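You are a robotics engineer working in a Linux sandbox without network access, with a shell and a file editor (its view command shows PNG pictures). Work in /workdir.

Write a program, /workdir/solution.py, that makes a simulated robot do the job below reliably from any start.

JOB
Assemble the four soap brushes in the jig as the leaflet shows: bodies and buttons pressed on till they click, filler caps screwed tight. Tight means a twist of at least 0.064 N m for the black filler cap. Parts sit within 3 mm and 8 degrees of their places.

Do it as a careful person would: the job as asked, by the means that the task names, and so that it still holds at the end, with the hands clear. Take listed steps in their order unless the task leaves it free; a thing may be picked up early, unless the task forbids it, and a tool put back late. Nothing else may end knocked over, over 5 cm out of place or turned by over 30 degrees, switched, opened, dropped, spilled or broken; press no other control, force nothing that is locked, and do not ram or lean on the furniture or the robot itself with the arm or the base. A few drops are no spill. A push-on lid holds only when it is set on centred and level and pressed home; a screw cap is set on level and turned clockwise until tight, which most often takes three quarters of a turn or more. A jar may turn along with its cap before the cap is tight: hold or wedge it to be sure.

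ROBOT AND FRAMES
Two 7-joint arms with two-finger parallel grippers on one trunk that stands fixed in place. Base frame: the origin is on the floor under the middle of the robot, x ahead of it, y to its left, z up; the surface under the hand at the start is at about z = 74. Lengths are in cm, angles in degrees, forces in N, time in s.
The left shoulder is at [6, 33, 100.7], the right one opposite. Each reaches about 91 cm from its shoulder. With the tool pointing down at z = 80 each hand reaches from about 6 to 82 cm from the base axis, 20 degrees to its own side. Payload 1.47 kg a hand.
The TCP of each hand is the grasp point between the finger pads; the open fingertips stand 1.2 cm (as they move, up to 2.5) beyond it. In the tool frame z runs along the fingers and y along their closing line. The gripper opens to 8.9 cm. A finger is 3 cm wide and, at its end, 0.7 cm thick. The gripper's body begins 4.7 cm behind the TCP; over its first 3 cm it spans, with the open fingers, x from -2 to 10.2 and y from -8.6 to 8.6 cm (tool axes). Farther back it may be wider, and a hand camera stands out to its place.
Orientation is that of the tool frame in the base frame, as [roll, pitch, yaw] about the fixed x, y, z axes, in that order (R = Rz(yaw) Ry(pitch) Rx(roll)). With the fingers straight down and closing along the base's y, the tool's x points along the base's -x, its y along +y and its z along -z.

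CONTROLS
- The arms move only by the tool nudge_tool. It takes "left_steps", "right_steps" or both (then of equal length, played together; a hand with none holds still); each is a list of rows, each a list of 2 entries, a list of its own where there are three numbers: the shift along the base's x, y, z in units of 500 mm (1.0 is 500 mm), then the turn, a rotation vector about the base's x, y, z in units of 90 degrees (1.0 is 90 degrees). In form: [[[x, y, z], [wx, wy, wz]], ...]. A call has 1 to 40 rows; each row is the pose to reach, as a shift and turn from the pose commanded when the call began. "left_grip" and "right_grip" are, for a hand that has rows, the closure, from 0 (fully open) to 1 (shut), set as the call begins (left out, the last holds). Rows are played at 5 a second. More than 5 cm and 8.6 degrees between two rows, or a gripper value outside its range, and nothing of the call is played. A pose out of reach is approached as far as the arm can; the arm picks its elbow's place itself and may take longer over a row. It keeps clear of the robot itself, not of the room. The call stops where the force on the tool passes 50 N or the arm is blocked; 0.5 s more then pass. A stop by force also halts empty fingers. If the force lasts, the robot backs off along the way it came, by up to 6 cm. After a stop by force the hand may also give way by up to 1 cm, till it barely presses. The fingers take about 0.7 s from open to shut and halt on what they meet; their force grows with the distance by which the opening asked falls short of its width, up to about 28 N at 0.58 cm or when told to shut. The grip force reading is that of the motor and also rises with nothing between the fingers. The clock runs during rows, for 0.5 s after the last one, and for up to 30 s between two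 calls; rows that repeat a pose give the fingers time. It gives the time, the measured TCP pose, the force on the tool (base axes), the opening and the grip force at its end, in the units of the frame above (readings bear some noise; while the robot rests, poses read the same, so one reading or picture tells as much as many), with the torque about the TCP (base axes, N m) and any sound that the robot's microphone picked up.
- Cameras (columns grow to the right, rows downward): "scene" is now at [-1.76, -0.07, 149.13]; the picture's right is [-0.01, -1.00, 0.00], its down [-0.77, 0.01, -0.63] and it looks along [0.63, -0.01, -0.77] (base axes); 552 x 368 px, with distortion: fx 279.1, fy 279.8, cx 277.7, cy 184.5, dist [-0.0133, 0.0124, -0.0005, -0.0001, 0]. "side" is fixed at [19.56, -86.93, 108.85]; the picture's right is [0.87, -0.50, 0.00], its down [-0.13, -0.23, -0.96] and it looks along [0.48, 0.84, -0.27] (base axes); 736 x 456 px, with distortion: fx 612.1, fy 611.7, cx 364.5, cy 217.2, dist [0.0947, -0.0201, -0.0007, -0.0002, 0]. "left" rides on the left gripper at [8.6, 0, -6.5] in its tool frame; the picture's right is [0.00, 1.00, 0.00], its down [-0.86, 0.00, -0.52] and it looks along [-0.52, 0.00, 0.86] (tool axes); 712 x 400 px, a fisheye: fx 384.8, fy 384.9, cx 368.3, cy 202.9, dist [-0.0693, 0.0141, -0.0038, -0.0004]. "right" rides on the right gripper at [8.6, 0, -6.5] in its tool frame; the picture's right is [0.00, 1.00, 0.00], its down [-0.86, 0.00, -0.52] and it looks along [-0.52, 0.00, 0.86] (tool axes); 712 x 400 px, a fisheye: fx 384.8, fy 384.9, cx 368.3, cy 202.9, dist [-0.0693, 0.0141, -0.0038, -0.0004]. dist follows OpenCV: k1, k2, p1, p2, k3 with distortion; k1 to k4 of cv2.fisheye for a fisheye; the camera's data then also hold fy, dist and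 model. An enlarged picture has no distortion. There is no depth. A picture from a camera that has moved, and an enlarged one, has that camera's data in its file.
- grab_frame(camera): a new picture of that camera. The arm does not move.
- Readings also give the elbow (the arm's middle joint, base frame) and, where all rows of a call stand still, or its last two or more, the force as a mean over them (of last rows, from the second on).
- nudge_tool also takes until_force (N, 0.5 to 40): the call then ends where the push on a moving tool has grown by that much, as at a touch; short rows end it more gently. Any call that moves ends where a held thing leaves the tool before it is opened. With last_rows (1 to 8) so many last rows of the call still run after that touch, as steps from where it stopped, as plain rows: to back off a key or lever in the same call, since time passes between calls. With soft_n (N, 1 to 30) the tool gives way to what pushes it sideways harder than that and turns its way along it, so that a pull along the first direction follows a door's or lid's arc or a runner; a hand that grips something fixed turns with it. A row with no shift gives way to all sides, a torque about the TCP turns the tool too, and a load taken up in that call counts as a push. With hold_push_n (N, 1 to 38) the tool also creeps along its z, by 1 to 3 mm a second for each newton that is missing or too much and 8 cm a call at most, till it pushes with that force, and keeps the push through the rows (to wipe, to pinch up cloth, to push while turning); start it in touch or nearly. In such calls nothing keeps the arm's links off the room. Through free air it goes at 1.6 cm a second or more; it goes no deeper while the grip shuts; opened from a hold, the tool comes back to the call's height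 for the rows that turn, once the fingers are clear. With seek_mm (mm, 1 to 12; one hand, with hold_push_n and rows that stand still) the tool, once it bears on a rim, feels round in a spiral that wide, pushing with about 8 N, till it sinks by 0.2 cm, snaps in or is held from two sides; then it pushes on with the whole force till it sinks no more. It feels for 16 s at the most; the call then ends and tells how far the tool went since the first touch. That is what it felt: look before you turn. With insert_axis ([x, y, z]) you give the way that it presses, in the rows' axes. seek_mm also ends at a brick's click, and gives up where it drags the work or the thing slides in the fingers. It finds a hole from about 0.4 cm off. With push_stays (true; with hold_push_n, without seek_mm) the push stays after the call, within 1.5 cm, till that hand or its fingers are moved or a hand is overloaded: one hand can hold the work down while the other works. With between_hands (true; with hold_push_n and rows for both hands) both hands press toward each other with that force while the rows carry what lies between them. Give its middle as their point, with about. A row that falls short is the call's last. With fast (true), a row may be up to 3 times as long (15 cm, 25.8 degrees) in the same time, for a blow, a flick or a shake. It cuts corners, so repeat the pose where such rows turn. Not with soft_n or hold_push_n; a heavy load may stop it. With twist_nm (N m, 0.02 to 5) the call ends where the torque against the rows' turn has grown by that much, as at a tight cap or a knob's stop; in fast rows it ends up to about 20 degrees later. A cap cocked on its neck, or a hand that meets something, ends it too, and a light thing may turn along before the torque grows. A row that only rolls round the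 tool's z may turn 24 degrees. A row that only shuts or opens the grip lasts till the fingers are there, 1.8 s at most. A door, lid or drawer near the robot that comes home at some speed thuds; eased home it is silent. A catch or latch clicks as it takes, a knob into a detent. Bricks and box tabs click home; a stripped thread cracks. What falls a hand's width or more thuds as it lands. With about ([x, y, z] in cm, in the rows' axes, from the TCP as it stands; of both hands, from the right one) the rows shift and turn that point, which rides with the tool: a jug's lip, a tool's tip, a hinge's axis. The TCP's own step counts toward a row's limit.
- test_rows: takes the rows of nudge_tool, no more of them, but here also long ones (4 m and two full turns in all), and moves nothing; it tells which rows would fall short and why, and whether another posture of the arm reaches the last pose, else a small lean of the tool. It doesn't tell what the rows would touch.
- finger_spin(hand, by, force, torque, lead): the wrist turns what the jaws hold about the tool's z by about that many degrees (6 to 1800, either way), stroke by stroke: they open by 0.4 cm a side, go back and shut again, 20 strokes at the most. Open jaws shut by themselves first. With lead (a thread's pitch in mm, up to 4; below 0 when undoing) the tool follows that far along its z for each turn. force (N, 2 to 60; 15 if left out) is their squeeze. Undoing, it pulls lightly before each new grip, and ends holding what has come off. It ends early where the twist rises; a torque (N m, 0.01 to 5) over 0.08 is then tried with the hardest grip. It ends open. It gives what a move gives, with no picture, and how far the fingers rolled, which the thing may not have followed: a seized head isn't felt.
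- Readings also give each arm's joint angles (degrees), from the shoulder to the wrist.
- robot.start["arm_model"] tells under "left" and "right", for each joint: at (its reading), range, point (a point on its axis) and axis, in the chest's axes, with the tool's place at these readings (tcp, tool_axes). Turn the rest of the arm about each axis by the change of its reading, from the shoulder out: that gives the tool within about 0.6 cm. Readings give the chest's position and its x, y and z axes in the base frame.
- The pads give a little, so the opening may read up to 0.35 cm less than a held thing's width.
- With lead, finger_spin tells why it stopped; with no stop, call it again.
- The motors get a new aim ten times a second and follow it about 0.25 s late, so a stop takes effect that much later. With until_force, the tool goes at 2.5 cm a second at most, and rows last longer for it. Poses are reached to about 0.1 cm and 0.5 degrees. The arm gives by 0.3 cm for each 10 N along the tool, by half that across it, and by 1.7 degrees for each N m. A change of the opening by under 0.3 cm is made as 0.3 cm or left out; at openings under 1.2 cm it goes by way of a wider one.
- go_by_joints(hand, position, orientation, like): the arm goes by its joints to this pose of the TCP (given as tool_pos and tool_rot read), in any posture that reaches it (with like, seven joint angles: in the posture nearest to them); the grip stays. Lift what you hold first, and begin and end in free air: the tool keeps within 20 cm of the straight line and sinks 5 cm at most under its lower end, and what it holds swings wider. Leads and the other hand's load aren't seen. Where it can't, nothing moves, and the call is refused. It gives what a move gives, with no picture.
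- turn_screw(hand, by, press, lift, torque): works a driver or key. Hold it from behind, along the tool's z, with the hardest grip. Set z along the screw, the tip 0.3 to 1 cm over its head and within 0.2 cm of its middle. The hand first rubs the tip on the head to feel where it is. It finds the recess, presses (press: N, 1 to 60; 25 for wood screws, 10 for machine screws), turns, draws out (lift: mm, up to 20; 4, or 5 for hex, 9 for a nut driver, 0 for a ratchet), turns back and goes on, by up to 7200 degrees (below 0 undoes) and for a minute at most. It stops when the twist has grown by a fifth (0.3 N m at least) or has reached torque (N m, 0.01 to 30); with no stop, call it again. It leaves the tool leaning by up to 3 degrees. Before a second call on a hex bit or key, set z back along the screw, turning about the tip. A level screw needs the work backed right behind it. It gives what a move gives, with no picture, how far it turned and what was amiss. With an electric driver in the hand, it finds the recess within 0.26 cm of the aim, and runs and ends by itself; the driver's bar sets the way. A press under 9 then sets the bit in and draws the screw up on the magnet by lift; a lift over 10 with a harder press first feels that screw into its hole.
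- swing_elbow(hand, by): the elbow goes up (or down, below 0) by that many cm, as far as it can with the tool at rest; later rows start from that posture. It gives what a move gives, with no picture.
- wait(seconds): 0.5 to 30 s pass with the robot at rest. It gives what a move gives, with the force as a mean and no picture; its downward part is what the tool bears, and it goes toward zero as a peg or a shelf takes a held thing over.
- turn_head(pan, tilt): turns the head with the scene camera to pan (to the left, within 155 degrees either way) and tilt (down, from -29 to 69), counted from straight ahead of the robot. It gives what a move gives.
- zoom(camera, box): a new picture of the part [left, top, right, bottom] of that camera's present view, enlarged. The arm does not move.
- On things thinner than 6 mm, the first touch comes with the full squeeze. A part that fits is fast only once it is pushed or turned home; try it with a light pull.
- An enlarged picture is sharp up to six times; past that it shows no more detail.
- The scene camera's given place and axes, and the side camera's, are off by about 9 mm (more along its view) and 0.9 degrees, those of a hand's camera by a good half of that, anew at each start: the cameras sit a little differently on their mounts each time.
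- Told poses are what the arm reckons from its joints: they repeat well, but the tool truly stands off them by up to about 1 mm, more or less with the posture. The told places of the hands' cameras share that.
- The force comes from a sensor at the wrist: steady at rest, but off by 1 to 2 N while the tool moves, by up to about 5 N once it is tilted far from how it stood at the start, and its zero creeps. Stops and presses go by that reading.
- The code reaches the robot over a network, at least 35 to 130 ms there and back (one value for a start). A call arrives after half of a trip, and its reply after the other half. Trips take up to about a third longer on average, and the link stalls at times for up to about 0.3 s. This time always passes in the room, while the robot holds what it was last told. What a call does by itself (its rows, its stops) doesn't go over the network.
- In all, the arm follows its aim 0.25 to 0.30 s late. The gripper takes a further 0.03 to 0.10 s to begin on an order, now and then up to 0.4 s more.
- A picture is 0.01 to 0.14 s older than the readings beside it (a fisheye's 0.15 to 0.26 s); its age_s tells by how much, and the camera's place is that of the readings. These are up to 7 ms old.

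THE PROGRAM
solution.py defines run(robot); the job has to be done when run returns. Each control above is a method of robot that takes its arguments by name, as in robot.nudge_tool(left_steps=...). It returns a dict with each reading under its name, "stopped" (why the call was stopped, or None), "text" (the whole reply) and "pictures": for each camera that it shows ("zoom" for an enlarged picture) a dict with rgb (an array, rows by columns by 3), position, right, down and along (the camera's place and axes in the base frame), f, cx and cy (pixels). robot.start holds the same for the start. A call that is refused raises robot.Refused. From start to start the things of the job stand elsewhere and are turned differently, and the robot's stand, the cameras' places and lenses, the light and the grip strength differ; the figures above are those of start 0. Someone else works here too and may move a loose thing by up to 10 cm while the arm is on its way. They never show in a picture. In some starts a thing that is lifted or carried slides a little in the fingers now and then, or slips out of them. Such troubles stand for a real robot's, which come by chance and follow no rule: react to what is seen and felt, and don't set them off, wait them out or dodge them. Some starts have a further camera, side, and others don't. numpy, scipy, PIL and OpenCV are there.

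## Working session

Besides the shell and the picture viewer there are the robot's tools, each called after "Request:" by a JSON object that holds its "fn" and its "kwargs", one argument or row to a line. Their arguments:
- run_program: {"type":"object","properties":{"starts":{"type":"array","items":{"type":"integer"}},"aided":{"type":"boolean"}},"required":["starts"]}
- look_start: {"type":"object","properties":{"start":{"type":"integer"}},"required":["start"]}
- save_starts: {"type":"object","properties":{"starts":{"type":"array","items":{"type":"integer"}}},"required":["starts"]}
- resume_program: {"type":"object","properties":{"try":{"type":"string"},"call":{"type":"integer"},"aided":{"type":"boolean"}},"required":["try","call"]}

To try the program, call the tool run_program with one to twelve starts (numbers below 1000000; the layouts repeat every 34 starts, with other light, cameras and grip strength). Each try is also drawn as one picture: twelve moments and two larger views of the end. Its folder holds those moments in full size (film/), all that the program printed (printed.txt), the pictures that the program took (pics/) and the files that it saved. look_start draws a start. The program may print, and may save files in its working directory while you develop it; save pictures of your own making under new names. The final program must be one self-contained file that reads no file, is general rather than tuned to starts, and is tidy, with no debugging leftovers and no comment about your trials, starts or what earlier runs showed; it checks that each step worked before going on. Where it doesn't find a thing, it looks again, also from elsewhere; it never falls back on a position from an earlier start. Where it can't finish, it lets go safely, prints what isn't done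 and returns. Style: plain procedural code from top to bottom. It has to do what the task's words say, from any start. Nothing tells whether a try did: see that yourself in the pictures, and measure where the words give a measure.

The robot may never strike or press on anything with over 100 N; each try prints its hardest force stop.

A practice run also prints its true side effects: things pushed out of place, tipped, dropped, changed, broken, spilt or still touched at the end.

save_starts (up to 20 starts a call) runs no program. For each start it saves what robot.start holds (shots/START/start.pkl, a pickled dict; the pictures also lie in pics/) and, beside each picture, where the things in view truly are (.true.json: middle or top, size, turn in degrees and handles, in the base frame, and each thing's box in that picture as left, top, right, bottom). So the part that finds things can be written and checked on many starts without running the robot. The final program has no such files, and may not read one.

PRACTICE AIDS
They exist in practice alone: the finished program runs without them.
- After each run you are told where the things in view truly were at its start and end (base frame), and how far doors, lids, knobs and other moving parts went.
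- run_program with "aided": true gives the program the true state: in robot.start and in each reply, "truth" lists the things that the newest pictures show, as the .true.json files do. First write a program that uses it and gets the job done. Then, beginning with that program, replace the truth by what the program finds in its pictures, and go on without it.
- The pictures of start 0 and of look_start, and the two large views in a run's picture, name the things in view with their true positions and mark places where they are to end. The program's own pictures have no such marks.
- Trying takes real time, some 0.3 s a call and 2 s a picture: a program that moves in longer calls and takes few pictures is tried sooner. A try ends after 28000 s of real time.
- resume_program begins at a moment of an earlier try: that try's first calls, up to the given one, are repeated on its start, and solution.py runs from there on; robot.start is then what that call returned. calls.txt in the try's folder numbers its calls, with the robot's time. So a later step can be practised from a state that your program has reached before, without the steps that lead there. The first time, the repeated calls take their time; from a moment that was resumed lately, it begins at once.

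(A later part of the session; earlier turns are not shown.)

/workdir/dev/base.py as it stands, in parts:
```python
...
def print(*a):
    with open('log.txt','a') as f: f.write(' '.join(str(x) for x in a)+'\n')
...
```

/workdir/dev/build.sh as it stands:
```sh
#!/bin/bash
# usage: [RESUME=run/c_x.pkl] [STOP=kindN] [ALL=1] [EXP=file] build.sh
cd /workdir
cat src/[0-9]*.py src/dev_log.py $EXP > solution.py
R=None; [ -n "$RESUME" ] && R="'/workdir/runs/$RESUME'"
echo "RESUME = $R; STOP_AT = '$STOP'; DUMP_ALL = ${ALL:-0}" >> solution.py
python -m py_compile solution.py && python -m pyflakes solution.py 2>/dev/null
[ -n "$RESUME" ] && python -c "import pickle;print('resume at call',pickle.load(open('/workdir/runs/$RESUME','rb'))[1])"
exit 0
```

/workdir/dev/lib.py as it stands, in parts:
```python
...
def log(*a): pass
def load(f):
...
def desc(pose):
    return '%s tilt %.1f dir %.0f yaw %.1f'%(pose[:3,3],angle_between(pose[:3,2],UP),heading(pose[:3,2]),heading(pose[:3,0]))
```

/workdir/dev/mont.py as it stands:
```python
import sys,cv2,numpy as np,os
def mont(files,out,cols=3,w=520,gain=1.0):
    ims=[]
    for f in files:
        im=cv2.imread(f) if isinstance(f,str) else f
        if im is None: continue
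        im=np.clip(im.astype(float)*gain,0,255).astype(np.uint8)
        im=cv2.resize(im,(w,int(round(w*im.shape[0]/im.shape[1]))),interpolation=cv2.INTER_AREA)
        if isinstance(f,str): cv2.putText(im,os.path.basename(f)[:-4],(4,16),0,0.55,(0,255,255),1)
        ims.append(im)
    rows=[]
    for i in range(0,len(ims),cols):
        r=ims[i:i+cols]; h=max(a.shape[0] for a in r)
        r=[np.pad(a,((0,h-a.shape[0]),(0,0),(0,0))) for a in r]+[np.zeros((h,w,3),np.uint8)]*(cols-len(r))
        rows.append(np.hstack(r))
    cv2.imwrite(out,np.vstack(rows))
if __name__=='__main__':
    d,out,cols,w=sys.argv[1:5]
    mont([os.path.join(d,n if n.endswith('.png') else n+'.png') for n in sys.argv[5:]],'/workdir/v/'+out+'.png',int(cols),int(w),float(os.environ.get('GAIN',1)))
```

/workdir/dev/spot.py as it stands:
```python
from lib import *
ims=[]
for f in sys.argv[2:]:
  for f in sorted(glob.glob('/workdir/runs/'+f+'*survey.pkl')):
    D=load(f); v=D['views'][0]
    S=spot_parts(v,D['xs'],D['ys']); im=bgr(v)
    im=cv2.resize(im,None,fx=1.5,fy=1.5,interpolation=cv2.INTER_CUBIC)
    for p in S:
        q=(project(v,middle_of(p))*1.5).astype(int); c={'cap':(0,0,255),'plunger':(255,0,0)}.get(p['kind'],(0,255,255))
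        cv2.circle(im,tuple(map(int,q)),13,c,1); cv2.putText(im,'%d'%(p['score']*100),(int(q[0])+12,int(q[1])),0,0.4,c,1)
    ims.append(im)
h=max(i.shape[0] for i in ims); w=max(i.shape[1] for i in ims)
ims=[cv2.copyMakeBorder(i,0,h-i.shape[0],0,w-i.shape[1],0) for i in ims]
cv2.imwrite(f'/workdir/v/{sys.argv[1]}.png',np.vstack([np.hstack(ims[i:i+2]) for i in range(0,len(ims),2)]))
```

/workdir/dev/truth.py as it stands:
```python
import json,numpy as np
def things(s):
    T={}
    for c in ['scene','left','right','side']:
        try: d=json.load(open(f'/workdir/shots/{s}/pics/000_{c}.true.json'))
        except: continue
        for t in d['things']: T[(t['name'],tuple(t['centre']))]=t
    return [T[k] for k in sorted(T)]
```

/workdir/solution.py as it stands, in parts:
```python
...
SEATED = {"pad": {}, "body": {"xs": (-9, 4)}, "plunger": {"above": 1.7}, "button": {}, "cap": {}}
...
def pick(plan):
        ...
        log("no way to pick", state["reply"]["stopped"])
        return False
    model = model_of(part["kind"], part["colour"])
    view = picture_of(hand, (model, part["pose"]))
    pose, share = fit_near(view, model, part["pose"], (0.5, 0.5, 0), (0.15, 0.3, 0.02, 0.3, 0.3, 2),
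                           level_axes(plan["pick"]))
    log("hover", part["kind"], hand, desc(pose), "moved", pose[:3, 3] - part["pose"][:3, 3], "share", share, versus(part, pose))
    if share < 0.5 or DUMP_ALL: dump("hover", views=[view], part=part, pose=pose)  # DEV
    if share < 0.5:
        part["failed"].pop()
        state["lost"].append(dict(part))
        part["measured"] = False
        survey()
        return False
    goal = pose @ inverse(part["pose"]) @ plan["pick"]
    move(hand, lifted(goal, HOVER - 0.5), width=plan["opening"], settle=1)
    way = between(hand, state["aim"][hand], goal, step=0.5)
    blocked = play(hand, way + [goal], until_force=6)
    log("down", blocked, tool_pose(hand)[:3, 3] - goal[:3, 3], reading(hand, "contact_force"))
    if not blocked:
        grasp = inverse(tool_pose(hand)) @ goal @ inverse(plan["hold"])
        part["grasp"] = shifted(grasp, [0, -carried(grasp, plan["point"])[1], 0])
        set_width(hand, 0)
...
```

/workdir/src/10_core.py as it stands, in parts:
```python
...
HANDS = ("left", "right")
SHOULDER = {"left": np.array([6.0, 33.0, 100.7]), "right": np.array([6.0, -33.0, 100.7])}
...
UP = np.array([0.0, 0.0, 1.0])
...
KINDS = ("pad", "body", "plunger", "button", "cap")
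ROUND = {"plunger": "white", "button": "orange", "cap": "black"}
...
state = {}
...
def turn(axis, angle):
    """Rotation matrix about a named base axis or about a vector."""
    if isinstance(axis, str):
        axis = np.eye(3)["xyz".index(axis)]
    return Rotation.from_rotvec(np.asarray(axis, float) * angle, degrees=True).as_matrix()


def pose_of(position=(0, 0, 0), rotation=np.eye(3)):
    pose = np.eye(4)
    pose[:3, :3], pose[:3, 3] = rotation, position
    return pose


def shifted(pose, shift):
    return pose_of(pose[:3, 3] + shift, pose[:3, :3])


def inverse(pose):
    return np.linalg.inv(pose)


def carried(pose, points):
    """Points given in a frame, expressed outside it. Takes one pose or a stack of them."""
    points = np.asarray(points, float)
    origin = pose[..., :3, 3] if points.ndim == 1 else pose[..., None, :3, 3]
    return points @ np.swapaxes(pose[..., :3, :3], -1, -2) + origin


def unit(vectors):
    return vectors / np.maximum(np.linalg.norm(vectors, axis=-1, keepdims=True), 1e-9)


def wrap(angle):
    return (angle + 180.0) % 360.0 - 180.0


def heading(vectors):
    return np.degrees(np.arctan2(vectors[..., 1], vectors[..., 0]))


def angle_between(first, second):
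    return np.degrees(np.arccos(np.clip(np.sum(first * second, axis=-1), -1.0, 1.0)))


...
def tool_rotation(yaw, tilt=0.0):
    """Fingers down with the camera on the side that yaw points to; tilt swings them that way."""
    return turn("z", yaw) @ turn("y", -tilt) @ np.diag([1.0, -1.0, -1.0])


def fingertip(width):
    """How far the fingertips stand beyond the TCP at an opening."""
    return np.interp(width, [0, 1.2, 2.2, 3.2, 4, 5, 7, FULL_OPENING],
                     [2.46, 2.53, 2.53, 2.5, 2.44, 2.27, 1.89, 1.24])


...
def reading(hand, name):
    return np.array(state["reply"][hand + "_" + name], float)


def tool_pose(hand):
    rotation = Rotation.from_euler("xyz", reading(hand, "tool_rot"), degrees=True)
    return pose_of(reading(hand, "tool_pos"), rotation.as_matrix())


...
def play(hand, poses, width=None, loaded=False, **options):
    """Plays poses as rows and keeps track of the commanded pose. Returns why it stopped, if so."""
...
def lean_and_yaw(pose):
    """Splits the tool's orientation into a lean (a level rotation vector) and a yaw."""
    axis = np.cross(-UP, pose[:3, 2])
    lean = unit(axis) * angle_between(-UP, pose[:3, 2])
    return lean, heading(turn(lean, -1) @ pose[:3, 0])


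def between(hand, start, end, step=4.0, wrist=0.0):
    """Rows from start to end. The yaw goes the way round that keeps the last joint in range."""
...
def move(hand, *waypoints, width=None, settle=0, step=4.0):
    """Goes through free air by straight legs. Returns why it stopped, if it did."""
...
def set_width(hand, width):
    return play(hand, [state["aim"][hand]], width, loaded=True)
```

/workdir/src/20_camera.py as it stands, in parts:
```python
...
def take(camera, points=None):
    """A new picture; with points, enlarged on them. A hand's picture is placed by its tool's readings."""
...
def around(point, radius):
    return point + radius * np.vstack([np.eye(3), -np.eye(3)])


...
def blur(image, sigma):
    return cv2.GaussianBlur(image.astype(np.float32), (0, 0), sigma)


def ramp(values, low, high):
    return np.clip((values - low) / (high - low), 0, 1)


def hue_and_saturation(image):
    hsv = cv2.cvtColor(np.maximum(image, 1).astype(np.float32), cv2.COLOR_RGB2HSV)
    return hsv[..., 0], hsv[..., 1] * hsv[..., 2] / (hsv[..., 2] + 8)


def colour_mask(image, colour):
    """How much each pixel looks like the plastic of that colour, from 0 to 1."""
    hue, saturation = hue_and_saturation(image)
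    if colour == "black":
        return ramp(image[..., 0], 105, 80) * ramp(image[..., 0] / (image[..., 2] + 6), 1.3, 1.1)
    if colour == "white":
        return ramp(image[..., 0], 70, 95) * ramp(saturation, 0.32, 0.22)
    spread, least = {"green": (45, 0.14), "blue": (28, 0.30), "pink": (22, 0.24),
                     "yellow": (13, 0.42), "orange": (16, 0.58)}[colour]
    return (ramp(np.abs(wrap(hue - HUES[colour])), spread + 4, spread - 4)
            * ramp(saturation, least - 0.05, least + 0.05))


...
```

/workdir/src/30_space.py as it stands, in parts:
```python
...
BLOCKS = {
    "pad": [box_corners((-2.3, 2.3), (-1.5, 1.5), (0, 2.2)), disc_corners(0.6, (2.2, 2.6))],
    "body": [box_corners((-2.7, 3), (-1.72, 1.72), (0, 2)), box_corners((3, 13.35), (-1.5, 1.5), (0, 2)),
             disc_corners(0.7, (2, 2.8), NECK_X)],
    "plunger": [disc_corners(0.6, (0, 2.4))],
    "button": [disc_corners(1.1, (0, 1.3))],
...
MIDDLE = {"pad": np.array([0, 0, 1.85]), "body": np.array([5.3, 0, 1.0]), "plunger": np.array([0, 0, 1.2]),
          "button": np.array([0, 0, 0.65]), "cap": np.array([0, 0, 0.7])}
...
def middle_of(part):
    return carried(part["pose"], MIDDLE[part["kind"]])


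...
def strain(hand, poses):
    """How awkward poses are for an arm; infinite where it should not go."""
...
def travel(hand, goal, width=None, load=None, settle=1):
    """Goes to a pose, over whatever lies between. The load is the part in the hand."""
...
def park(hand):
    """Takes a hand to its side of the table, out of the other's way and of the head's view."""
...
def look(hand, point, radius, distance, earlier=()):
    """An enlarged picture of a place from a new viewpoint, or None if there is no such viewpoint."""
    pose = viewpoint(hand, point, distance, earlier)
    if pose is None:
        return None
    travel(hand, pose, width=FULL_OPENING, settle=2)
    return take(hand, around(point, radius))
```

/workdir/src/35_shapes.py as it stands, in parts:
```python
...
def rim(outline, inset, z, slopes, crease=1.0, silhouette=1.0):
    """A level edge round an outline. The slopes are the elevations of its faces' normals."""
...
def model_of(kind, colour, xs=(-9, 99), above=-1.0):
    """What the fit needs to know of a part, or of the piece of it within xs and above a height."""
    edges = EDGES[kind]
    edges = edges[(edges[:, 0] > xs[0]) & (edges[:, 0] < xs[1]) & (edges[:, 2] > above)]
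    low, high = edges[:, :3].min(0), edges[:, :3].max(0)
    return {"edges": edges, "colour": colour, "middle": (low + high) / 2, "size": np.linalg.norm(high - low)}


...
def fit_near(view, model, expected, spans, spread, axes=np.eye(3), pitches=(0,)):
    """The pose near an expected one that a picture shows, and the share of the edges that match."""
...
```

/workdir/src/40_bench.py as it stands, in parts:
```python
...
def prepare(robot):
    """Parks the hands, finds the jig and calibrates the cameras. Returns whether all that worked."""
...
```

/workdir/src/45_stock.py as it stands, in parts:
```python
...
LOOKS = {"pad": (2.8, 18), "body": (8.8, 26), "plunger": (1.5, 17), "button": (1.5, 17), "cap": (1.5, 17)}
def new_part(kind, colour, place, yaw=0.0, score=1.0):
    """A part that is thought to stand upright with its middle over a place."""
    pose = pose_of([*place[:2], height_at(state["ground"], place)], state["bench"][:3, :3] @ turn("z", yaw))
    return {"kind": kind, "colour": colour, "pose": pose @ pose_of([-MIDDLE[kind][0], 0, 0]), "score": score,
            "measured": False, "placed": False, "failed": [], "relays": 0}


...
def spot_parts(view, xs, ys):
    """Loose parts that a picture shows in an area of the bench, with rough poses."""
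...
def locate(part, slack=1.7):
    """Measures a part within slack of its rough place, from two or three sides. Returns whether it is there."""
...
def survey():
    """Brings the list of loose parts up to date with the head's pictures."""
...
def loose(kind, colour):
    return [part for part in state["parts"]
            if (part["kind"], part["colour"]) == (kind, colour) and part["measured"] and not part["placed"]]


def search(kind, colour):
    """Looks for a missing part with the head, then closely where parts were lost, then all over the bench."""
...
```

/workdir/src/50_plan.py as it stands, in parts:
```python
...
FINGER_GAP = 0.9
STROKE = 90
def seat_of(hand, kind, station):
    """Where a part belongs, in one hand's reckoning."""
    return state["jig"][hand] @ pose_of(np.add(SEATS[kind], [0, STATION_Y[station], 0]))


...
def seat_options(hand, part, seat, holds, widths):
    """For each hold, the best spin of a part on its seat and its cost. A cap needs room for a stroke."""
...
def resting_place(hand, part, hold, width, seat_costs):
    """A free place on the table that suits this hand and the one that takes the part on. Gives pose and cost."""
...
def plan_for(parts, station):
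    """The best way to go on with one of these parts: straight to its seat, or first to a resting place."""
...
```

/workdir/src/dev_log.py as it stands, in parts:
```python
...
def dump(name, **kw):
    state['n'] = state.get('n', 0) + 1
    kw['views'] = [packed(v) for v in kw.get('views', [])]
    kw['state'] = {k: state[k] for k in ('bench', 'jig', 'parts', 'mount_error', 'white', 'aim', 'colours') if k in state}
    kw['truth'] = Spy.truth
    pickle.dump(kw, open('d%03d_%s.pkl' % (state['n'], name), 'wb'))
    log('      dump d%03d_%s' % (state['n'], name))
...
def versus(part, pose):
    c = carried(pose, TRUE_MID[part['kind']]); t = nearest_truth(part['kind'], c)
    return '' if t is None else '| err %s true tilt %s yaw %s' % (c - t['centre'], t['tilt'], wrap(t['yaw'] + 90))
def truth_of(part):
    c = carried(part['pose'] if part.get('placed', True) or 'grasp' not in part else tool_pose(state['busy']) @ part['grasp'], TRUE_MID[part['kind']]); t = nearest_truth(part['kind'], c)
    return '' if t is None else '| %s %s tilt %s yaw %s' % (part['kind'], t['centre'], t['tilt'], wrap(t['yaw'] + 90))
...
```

```bash
cd /workdir/dev; python spot.py s 014_start11/d00 014_start9/d00 014_start10/d00
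```

```text
Traceback (most recent call last):
  File "/workdir/dev/spot.py", line 14, in <module>
    cv2.imwrite(f'/workdir/v/{sys.argv[1]}.png',np.vstack([np.hstack(ims[i:i+2]) for i in range(0,len(ims),2)]))
                                                ~~~~~~~~~^^^^^^^^^^^^^^^^^^^^^^^^^^^^^^^^^^^^^^^^^^^^^^^^^^^^^^
ValueError: all the input array dimensions except for the concatenation axis must match exactly, but along dimension 1, the array at index 0 has size 1656 and the array at index 3 has size 828
```

View /workdir/v/s.png

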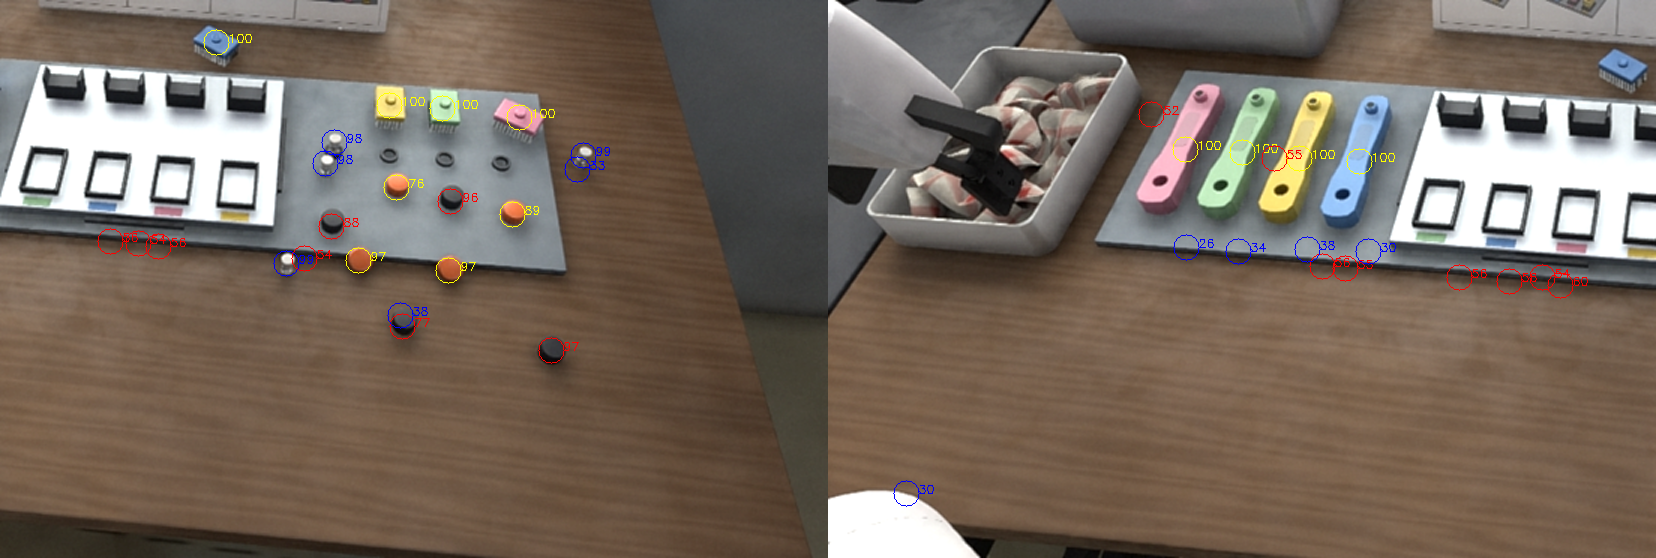

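```bash
cd /workdir/dev; sed -i 's/^cv2.imwrite/ims+=[ims[0]*0]*(len(ims)%2)\ncv2.imwrite/' spot.py; python spot.py s 014_start11/d00[12] 014_start9/d00[12] 
```

```text
(no output)
```

View /workdir/v/s.png

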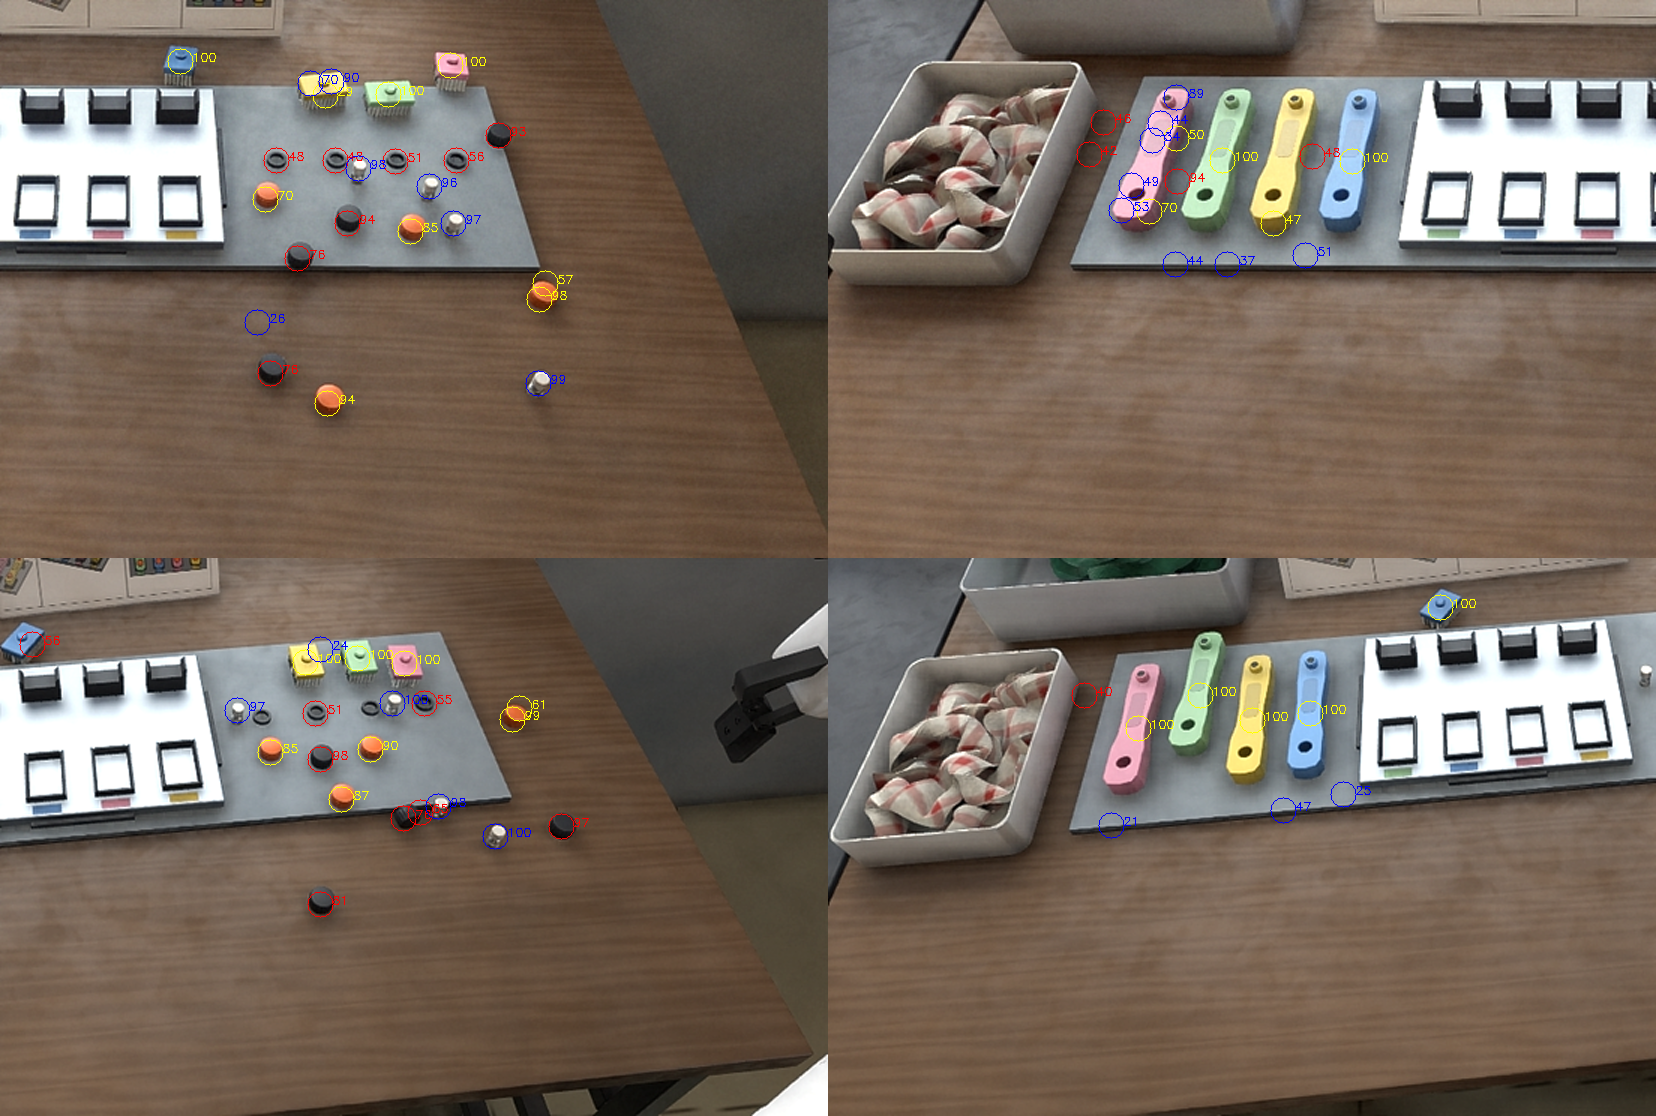

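```bash
cd /workdir/dev; python - <<'E'
from lib import *
for f,pts in (('014_start11/d002',dict(pink=(1150-828,150),pink2=(1135-828,185),green=(1215-828,170),yellow=(1280-828,170),yellow2=(1292-828,115),blue=(1348-828,170),plate=(1500-828,160),mat=(1390-828,200),wood=(1200-828,350),leaf=(1500-828,10))),('014_start11/d001',dict(ypad=(308,88),ypad2=(335,88),gpad=(375,95),ppad=(440,68),btn=(266,192),plunger=(430,183),wood=(400,400),wood2=(600,300)))):
    v=load(glob.glob('/workdir/runs/'+f+'*')[0])['views'][0]; im=blur(v['image'],1); h,s=hue_and_saturation(im); print(v['white'])
    for k,(x,y) in pts.items():
        x,y=int(x/1.5),int(y/1.5); print(k,im[y,x],im[y,x]/v['white'],'h %.0f s %.2f'%(h[y,x],s[y,x]))
E
```

```text
[0.99 1.01 0.97]
pink [197.81 162.25 174.26] [200.52 160.87 179.69] h 340 s 0.17
pink2 [219.42 168.84 182.84] [222.42 167.41 188.54] h 343 s 0.22
green [170.79 205.18 172.56] [173.13 203.44 177.94] h 123 s 0.16
yellow [221.55 202.88 130.14] [224.58 201.16 134.2 ] h 48 s 0.40
yellow2 [198.6  179.93 118.58] [201.32 178.4  122.28] h 46 s 0.39
blue [142.31 175.47 209.49] [144.26 173.98 216.02] h 210 s 0.31
plate [237.16 238.48 222.09] [240.41 236.46 229.02] h 65 s 0.07
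mat [113.47 121.87 128.37] [115.02 120.84 132.37] h 206 s 0.11
wood [106.41  88.13  76.21] [107.86  87.39  78.59] h 24 s 0.26
leaf [141.99 129.5  118.14] [143.93 128.4  121.82] h 29 s 0.16
[0.99 1.01 0.97]
ypad [219.75 201.66 131.17] [222.75 199.95 135.25] h 48 s 0.39
ypad2 [216.08 198.   128.82] [219.03 196.32 132.83] h 48 s 0.39
gpad [172.12 209.32 173.39] [174.48 207.55 178.79] h 122 s 0.17
ppad [224.07 162.67 179.24] [227.13 161.29 184.83] h 344 s 0.26
btn [208.77 121.58  89.43] [211.62 120.55  92.22] h 16 s 0.55
plunger [205.43 202.16 191.5 ] [208.25 200.44 197.47] h 46 s 0.07
wood [95.78 76.31 61.85] [97.09 75.67 63.78] h 26 s 0.33
wood2 [93.14 71.5  53.35] [94.42 70.89 55.01] h 27 s 0.39
```

```bash
cd /workdir; python - <<'E'
def sub(f,a,b,n=1):
    s=open(f).read(); assert s.count(a)>=1,(f,a); open(f,'w').write(s.replace(a,b))
sub('src/20_camera.py','''def hue_and_saturation(image):
    hsv = cv2.cvtColor(np.maximum(image, 1).astype(np.float32), cv2.COLOR_RGB2HSV)
    return hsv[..., 0], hsv[..., 1] * hsv[..., 2] / (hsv[..., 2] + 8)''','''def hue_and_saturation(image):
    """Brightness beyond that of matt plastic counts as sheen and does not lessen the saturation."""
    hsv = cv2.cvtColor(np.maximum(image, 1).astype(np.float32), cv2.COLOR_RGB2HSV)
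    return hsv[..., 0], hsv[..., 1] * hsv[..., 2] / (np.minimum(hsv[..., 2], 150) + 8)''')
sub('src/20_camera.py','"pink": (22, 0.24)','"pink": (22, 0.2)')
sub('src/20_camera.py','"green": (45, 0.14)','"green": (45, 0.15)')
sub('src/45_stock.py','"measured": False, "placed": False, "failed": [], "relays": 0}','"measured": False, "placed": False, "failed": [], "relays": 0, "presses": 0}')
E
cat > src/60_hands.py <<'E'


# ---------------------------------------------------------------- taking and carrying a part

HOVER = 3.2


def level_axes(pose):
    """Level axes whose x points to the side of the tool's camera."""
    return turn("z", lean_and_yaw(pose)[1])


def lifted(pose, height):
    """A pose raised without the fingers moving along their closing line."""
    return shifted(pose, height * unit(UP - pose[:3, 1] * pose[2, 1]))


def picture_of(hand, *things):
    """An enlarged picture of the given pairs of a model and its pose."""
    points = np.vstack([carried(pose, model["edges"][::5, :3]) for model, pose in things])
    return take(hand, np.vstack([around(point, 1.0) for point in points]))


def tare(hand):
    """Takes the present force and torque as those of a tool that touches nothing."""
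    state["zero"] = np.array([reading(hand, "contact_force"), reading(hand, "ft_torque")]) @ tool_pose(hand)[:3, :3]


def load_on(hand):
    """The force and the torque on the tool since it was tared."""
    return np.array([reading(hand, "contact_force"), reading(hand, "ft_torque")]) - state["zero"] @ tool_pose(hand)[:3, :3].T


def holding(plan):
    return abs(reading(plan["hand"], "width") - plan["width"]) < 0.4


def find_again(part, slack=None):
    """Looks for a part that is not where it was thought to be: first close by, then with the head."""
    part.update(measured=False, placed=False, score=2.0)
    if not (slack and locate(part, slack)):
        state["lost"].append(dict(part))
        survey()


def lose(plan):
    """Goes after a part that has left the fingers."""
    hand, part = plan["hand"], plan["part"]
    log("LOST", part["kind"], tool_pose(hand)[:3, 3], state["reply"]["stopped"], reading(hand, "width"))
    place = carried(tool_pose(hand) @ part["grasp"], MIDDLE[part["kind"]])
    part.update(new_part(part["kind"], part["colour"], place))
    let_go(hand, plan["opening"])
    find_again(part)


def grip(plan):
    """Shuts the fingers on a part, after checking from just above that it is still there. Returns if it is held."""
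    hand, part = plan["hand"], plan["part"]
    if travel(hand, lifted(plan["pick"], HOVER), width=plan["opening"] + 1, settle=2):
        log("NO WAY to pick", state["reply"]["stopped"], tool_pose(hand)[:3, 3], reading(hand, "joint angles"))
        part["failed"].append((hand, plan["pick"]))
        return False
    model = model_of(part["kind"], part["colour"])
    view = picture_of(hand, (model, part["pose"]))
    pose, share = fit_near(view, model, part["pose"], (0.5, 0.5, 0), (0.15, 0.3, 0.02, 0.3, 0.3, 2),
                           level_axes(plan["pick"]))
    log("hover", part["kind"], hand, desc(pose), "moved", pose[:3, 3] - part["pose"][:3, 3], "share", share, versus(part, pose))
    if share < 0.6 or DUMP_ALL: dump("hover", views=[view], part=part, things=[(model, part["pose"])], fits=[pose])  # DEV
    if share < 0.5:
        before = middle_of(part)
        find_again(part)
        if not part["measured"] or np.linalg.norm(middle_of(part) - before) > 0.3 or part.get("unclear") is None:
            part["unclear"] = True
            return False
        pose = part["pose"]
        travel(hand, lifted(plan["pick"], HOVER), width=plan["opening"] + 1)
    goal = pose @ inverse(part["pose"]) @ plan["pick"]
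    part["failed"].append((hand, goal))
    move(hand, lifted(goal, HOVER - 0.5), width=plan["opening"], settle=1)
    tare(hand)
    blocked = play(hand, between(hand, state["aim"][hand], goal, step=0.5) + [goal], until_force=6)
    log("down", bool(blocked), tool_pose(hand)[:3, 3] - goal[:3, 3], load_on(hand)[0])
    if not blocked or tool_pose(hand)[2, 3] < goal[2, 3] + 0.1:
        grasp = inverse(tool_pose(hand)) @ goal @ inverse(plan["hold"])
        part["grasp"] = shifted(grasp, [0, -carried(grasp, plan["point"])[1], 0])
        set_width(hand, 0)
        log("shut", reading(hand, "width"), reading(hand, "finger_force"), load_on(hand)[0])
        if holding(plan):
            return True
    log("GRIP FAILED")
    let_go(hand, plan["opening"])
    find_again(part, 1.7)
    return False


def carry(plan, goal):
    """Takes the held part to a pose of the tool. Returns whether it got there."""
    for _ in range(2):
        stopped = holding(plan) and travel(plan["hand"], goal, load=plan["part"], settle=2)
        if stopped: log("CARRY stopped", stopped, tool_pose(plan["hand"])[:3, 3] - goal[:3, 3], reading(plan["hand"], "joint angles"))  # DEV
        if not stopped:
            return holding(plan)
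    return False


def push(hand, force, lowest):
    """Goes down till it pushes with a force, hears a click or is at the lowest height.

    A light push gives way sideways; a firm one keeps its line, although the arm bends under it.
    """
    line, steady, state["clicked"] = tool_pose(hand)[:2, 3], 0, False
    for _ in range(40):
        felt, place = load_on(hand)[0], tool_pose(hand)[:3, 3]
        side = 0.012 * felt[:2] * ramp(np.linalg.norm(felt[:2]), 0.5, 1.0) + 0.7 * (force > 10) * (line - place[:2])
        steady = steady + 1 if felt[2] > force - 1.5 else 0
        log("     push", place, felt, "room", place[2] - lowest, state["clicked"])
        if state["clicked"] or place[2] < lowest + 0.03 or steady > (0 if force > 10 or side @ side < 2e-4 else 3):
            break
        down = min(np.clip((force - felt[2]) / 22, 0, 0.25), place[2] - lowest + 0.05)
        if play(hand, [shifted(state["aim"][hand], [*side, -down])], loaded=True):
            break


def unload(hand):
    """Commands the pose that the arm is bent to, so that it stops pushing."""
    play(hand, [pose_of(tool_pose(hand)[:3, 3], state["aim"][hand][:3, :3])], loaded=True)


def let_go(hand, opening):
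    """Takes the load off, opens the fingers and lifts them clear."""
    unload(hand)
    set_width(hand, opening)
    move(hand, lifted(state["aim"][hand], HOVER), step=1.5, settle=2)


def set_down(plan):
    """Puts the held part on a free place of the table and measures how it has come to lie."""
    hand, part = plan["hand"], plan["part"]
    goal, cost = resting_place(hand, part, inverse(part["grasp"]), plan["width"], plan["seat costs"])
    log("SET DOWN", desc(goal @ part["grasp"]), cost)
    if not (np.isfinite(cost) and carry(plan, shifted(goal, 0.6 * UP))):
        goal = plan["pick"]
        carry(plan, shifted(goal, 0.6 * UP))
    if not holding(plan):
        return lose(plan)
    tare(hand)
    push(hand, 3, goal[2, 3] - 0.1)
    part.update(pose=tool_pose(hand) @ part["grasp"], relays=part["relays"] + 1, failed=[])
    let_go(hand, plan["width"] + 2.5)
    find_again(part, 3)
E
cat > src/65_seat.py <<'E'


# ---------------------------------------------------------------- putting a part on its seat
# Heights above the seat: a part clears the jig at ENTRY, and below CAUGHT it cannot be resting on a rim.

ENTRY = {"pad": 1.35, "body": 1.4, "plunger": 1.9, "button": 1.2, "cap": 1.1}
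CAUGHT = {"pad": 0.3, "body": 0.25, "plunger": 1.42, "button": 0.45, "cap": 0.72}
PECKS = [(0, 0), (0.16, 0), (-0.16, 0), (0, 0.14), (0, -0.14), (0.32, 0), (-0.32, 0)]
PITCH = 0.3
TIGHT = 0.095


def support_of(kind, station):
    """The kind and the model of what a part is set on."""
    colour = state["colours"][station]
    if kind == "body":
        return "pad", model_of("pad", colour)
    if kind == "button":
        return "plunger", model_of("plunger", "white", above=1.7)
    return "body", model_of("body", colour, xs=(-9, 4) if kind == "plunger" else (7.5, 99), above=1.5)


def sight_seat(plan, station):
    """Looks at the held part and its seat together. Corrects the grasp and returns the seat, or None."""
    hand, part, kind = plan["hand"], plan["part"], plan["part"]["kind"]
    seat = seat_of(hand, kind, station)
    spin = seat_options(hand, part, seat, plan["hold"][None], np.array([plan["width"]]))[0][0]
    goal = seat @ spin @ inverse(part["grasp"])
    axes = level_axes(goal)
    side = np.sign((SHOULDER[hand] - goal[:3, 3]) @ axes[:, 1])
    if not carry(plan, shifted(goal, axes @ ([-2, 5.5 * side, 4.2] if kind == "body" else [-4, 0, 3.0]))):
        return None
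    tool = tool_pose(hand)
    things = [(model_of(kind, part["colour"]), tool @ part["grasp"])]
    if kind != "pad":
        below, support = support_of(kind, station)
        things.append((support, seat_of(hand, below, station)))
    view = picture_of(hand, *things)

    pose, share = fit_near(view, *things[0], (0.3, 0, 0.7), (0.07, 0.03, 0.2, 0.5, 5, 0.7), axes, (-16, -8, 0, 8, 16))
    log("in hand", desc(pose), "moved", (pose[:3, 3] - things[0][1][:3, 3]) @ axes, "share", share, versus(part, pose))
    fits = [pose]  # DEV
    if share > 0.35:
        part["grasp"] = inverse(tool) @ pose
    if kind != "pad":
        pose, share = fit_near(view, *things[1], (0.6, 0.6, 0), (0.3, 0.3, 0.01, 0.1, 0.1, 1), axes)
        log("support", desc(pose), "moved", pose[:3, 3] - things[1][1][:3, 3], "share", share, versus({"kind": below}, pose))
        fits.append(pose)  # DEV
        if share > 0.4:
            seat = pose_of(carried(pose @ inverse(things[1][1]), seat[:3, 3]), seat[:3, :3])
    dump("seat", views=[view], part=part, things=things, fits=fits, axes=axes)  # DEV
    return seat @ spin


def set_on(plan, station):
    """Lowers the held part till its seat has caught it, trying places close by. Returns the seat, or None."""
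    hand, part, kind = plan["hand"], plan["part"], plan["part"]["kind"]
    for pecks in (PECKS[:1], PECKS[:5], PECKS):
        seat = sight_seat(plan, station)
        if seat is None:
            return None
        goal = seat @ inverse(part["grasp"])
        for peck in pecks:
            above = shifted(goal, level_axes(goal) @ [*peck, ENTRY[kind]])
            move(hand, shifted(above, UP * max(0, tool_pose(hand)[2, 3] - above[2, 3])), above, step=2, settle=1)
            if not holding(plan):
                return None
            tare(hand)
            log("  above", truth_of(part))
            push(hand, 4.5, goal[2, 3] + (0.9 if kind == "plunger" else -0.3))
            height = tool_pose(hand)[2, 3] - goal[2, 3]
            log("peck", kind, peck, "height", height, "gave way", (tool_pose(hand)[:3, 3] - above[:3, 3])[:2])
            if height < CAUGHT[kind]:
                return shifted(seat, [*(tool_pose(hand) @ part["grasp"] - seat)[:2, 3], 0])
            move(hand, above)
    return None


def on_seat(part, station):
    """Whether a part's pose has it caught by its seat in a station."""
    kind = part["kind"]
    offset = inverse(seat_of(HANDS[0], kind, station)) @ part["pose"]
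    askew = {"pad": abs(wrap(2 * heading(offset[:3, 0]))) / 2, "body": abs(heading(offset[:3, 0]))}.get(kind, 0)
    return (np.linalg.norm(offset[:2, 3]) < 0.55 and -0.5 < offset[2, 3] < CAUGHT[kind] + 0.15
            and angle_between(offset[:3, 2], UP) < 8 and askew < 6)


def check_seat(hand, part, station):
    """Measures a part that has just been let go on its seat, and goes after it if it is not there."""
    kind, expected = part["kind"], part["pose"]
    model = model_of(kind, part["colour"], above=1.7 if kind == "plunger" else -1)
    for first in (True, False):
        radius, distance = LOOKS[kind]
        view = picture_of(hand, (model, expected)) if first else look(hand, middle_of(part), radius + 1, distance)
        if view:
            part["pose"], share = fit_near(view, model, expected, (0.3, 0.3, 0.7), (0.1, 0.2, 0.5, 3, 3, 3),
                                           level_axes(tool_pose(hand)))
            log("seated?", desc(part["pose"]), "off", part["pose"][:3, 3] - expected[:3, 3], "share", share, versus(part, part["pose"]))
            dump("seated", views=[view], part=part, things=[(model, expected)], fits=[part["pose"]])  # DEV
            if share > 0.5 and on_seat(part, station):
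                return
    log("NOT SEATED")
    find_again(part, 3)


def press_home(part, station):
    """Presses a part that is on its seat with the shut fingertips. Returns whether it is then fast."""
    kind = part["kind"]
    top = [0.8, 0, 2.0] if kind == "body" else [0, 0, np.vstack(BLOCKS[kind])[:, 2].max()]
    options = []
    for hand in HANDS:
        seat = seat_of(hand, kind, station)
        point = np.array([*carried(part["pose"], top)[:2], carried(seat, top)[2]])
        for tilt in (0, 10):
            rotations = [tool_rotation(yaw, tilt) for yaw in range(0, 360, 15)]
            poses = np.array([pose_of(point - rotation[:, 2] * fingertip(0), rotation) for rotation in rotations])
            costs = strain(hand, poses) + tilt + 2 * (hand != state["busy"])
            options.append((costs.min(), hand, poses[costs.argmin()], max(0, part["pose"][2, 3] - seat[2, 3])))
    _, hand, goal, proud = min(options, key=lambda option: option[0])
    part["presses"] += 1
    if travel(hand, shifted(goal, UP * (proud + 1.5)), width=0.25):
        return False
    move(hand, shifted(goal, UP * (proud + 0.4)), settle=1)
    tare(hand)
    for force in (22, 32, 42):
        push(hand, force, goal[2, 3] - 0.5)
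        height = tool_pose(hand)[2, 3] - goal[2, 3]
        fast = abs(height) < 0.25 and load_on(hand)[0, 2] > 15 if kind == "plunger" else state["clicked"]
        log("pressed", hand, force, load_on(hand)[0], "height", height, fast, truth_of(part))
        if fast and (kind != "plunger" or height < 0.05):
            break
    unload(hand)
    move(hand, shifted(goal, UP * HOVER), width=3.5, step=1.5, settle=2)
    if not fast:
        check_seat(hand, part, station)
    return fast


def turned_about(pose, centre, angle):
    return pose_of(centre, turn("z", angle)) @ pose_of(-centre) @ pose


def cap_centre(plan):
    return carried(tool_pose(plan["hand"]), plan["part"]["grasp"][:3, 3])


def twist_on(plan):
    """The torque with which the held cap resists being turned clockwise, in N m."""
    force, torque = load_on(plan["hand"])
    return (torque + np.cross((tool_pose(plan["hand"])[:3, 3] - cap_centre(plan)) / 100, force))[2]


def turn_cap(plan, angle, **options):
    """Turns the held cap clockwise with a light push, following its thread. Returns how far the hand turned."""
    hand, centre = plan["hand"], cap_centre(plan)
    felt, before = load_on(hand)[0], lean_and_yaw(tool_pose(hand))[1]
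    shift = np.array([*(0.01 * felt[:2]), np.clip((felt[2] - 3) / 40, -0.2, 0.1) - PITCH * angle / 360])
    play(hand, [shifted(turned_about(state["aim"][hand], centre, -angle * share), shift * share)
                for share in np.linspace(0, 1, int(abs(angle) / 6) + 2)[1:]], loaded=True, **options)
    return wrap(before - lean_and_yaw(tool_pose(hand))[1])


def regrip(plan, angle):
    """Opens the fingers, turns them back round the cap and shuts them again."""
    hand = plan["hand"]
    unload(hand)
    set_width(hand, plan["width"] + FINGER_GAP)
    play(hand, [shifted(turned_about(state["aim"][hand], cap_centre(plan), angle * share), 0.04 * UP)
                for share in np.linspace(0, 1, int(abs(angle) / 7.5) + 2)[1:]])
    tare(hand)
    set_width(hand, 0)


def screw_on(plan, seat):
    """Screws the held cap on, stroke by stroke. One that jams high up is undone. Returns whether it is tight."""
    turned, swing, careful = 0.0, 0.0, 0
    while turned < 1000 and holding(plan) and twist_on(plan) < TIGHT:
        if swing > STROKE - 3:
            regrip(plan, swing)
            swing = 0.0
        if careful:
            angle, careful = turn_cap(plan, 6), careful - 1
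        else:
            angle = turn_cap(plan, min(45, STROKE - swing), twist_nm=0.06)
            careful = 4 if state["reply"]["stopped"] else 0
        turned, swing = turned + max(angle, 2), swing + angle
        log("     turn", turned, cap_centre(plan) - seat[:3, 3], load_on(plan["hand"])[0], "twist %.3f" % twist_on(plan), careful)
    log("screwed", turned, "height", cap_centre(plan)[2] - seat[2, 3], "twist %.3f" % twist_on(plan), truth_of(plan["part"]))
    tight = holding(plan) and twist_on(plan) >= TIGHT
    if tight and cap_centre(plan)[2] > seat[2, 3] + 0.3:
        while turned > -30:
            if swing < 3:
                regrip(plan, swing - STROKE)
                swing = STROKE
            angle = turn_cap(plan, -min(45, swing))
            turned, swing = turned + min(angle, -2), swing + angle
        return False
    return tight
E
cat > src/70_run.py <<'E'


# ---------------------------------------------------------------- the job

def bring(plan, station):
    """Takes a part to its seat, or to a resting place on the way. Returns whether it is then fast on its seat."""
    hand, part, kind = plan["hand"], plan["part"], plan["part"]["kind"]
    started = kind == "cap" and on_seat(part, station) and part["presses"] < 2
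    if not grip(plan):
        return False
    if started:
        seat = pose_of([*part["pose"][:2, 3], seat_of(hand, kind, station)[2, 3]])
    else:
        move(hand, lifted(state["aim"][hand], 1.5), step=1)
        seat = set_on(plan, station) if plan["direct"] else None
    if seat is None:
        (set_down if holding(plan) else lose)(plan)
        return False
    home, fast = (seat @ inverse(part["grasp"]))[2, 3], False
    part["presses"] = part["presses"] + 1 if started else 0
    if kind == "cap":
        fast = screw_on(plan, seat)
    elif kind != "pad" and plan["point"][0] == 0:
        push(hand, 20, home + (0.6 if kind == "plunger" else -0.3))
        fast = state["clicked"]
    part["pose"] = shifted(seat, UP * max(0, tool_pose(hand)[2, 3] - home))
    let_go(hand, plan["width"] + FINGER_GAP)
    check_seat(hand, part, station)
    return fast


def fit_part(kind, station):
    """Brings one part to its place in a station and makes it fast. Returns whether that worked."""
    colour = ROUND.get(kind, state["colours"][station])
    for _ in range(12):
        if not loose(kind, colour):
            search(kind, colour)
        seated = [part for part in loose(kind, colour) if on_seat(part, station)]
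        if seated and kind != "cap" and (seated[0]["presses"] < 2 or kind == "plunger"):
            part, fast = seated[0], kind == "pad" or press_home(seated[0], station)
        else:
            plan = plan_for(seated or loose(kind, colour), station) if loose(kind, colour) else None
            if plan is None:
                log("NO PLAN", kind, station, len(loose(kind, colour)))
                return False
            log("PLAN", kind, station, plan["hand"], "cost", plan["cost"], plan["direct"], middle_of(plan["part"]), "tool", angle_between(plan["pick"][:3, 2], -UP), "point", plan["point"], "in tool", carried(inverse(plan["hold"]), plan["point"]))
            part, fast = plan["part"], bring(plan, station)
        if fast:
            part.update(placed=True, measured=True, pose=seat_of(HANDS[0], kind, station))
            state["parts"] = [other for other in state["parts"] if other is not part] + [part]
            return True
    return False


def run(robot):
    if not prepare(robot):
        print("Nothing is done: the jig and its labels were not found.")
        return
    stations = list(range(4))
    for kind in KINDS:
        survey()
        for station in list(stations):
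            if not fit_part(kind, station):
                print(f"Not done: the {state['colours'][station]} brush, from its {kind} on.")
                stations.remove(station)
    if state["busy"]:
        park(state["busy"])
E
python - <<'E'
s=open('/workdir/src/60_hands.py').read()
a=s.index('    if share < 0.5:\n        before'); b=s.index('    goal = pose @ inverse(part["pose"])')
s=s[:a]+'''    if share < 0.5:
        before = middle_of(part)
        find_again(part)
        if np.linalg.norm(middle_of(part) - before) < 0.3:
            part["failed"].append((hand, plan["pick"]))
        return False
'''+s[b:]
open('/workdir/src/60_hands.py','w').write(s)
E
cd dev; python - <<'E'
from lib import *
for f in sorted(glob.glob('/workdir/runs/014_start*/d00[12]_survey.pkl')):
    D=load(f); print(f[18:30],' '.join('%s%d'%(p['kind'][:3],p['score']*100) for p in spot_parts(D['views'][0],D['xs'],D['ys']) if p['score']>0.5))
E
cd ..; dev/build.sh
```

```text
start10/d001 pad100 pad89 pad100 pad100 but99 but99 but99 but98 cap95 cap89 cap73 cap71 plu99 plu99 plu97 plu97
start10/d002 bod100 bod100 bod100 bod100
start11/d001 pad100 pad100 pad100 pad100 but99 but99 but98 but98 cap94 cap93 cap76 cap76 cap56 cap51 plu99 plu98 plu97 plu96
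start11/d002 bod100 bod100 bod100 bod100
start6/d001_ pad100 pad100 pad78 pad100 but99 but99 but98 but98 cap97 cap97 cap96 cap96 cap52 cap51 plu99 plu99 plu99 plu99
start6/d002_ bod100 bod100 bod100 bod100
start9/d001_ pad100 pad100 pad100 but99 but98 but98 but98 cap98 cap97 cap81 cap75 cap65 cap56 cap55 cap51 plu100 plu100 plu98 plu97
start9/d002_ bod100 pad100 bod100 bod100 bod100
```

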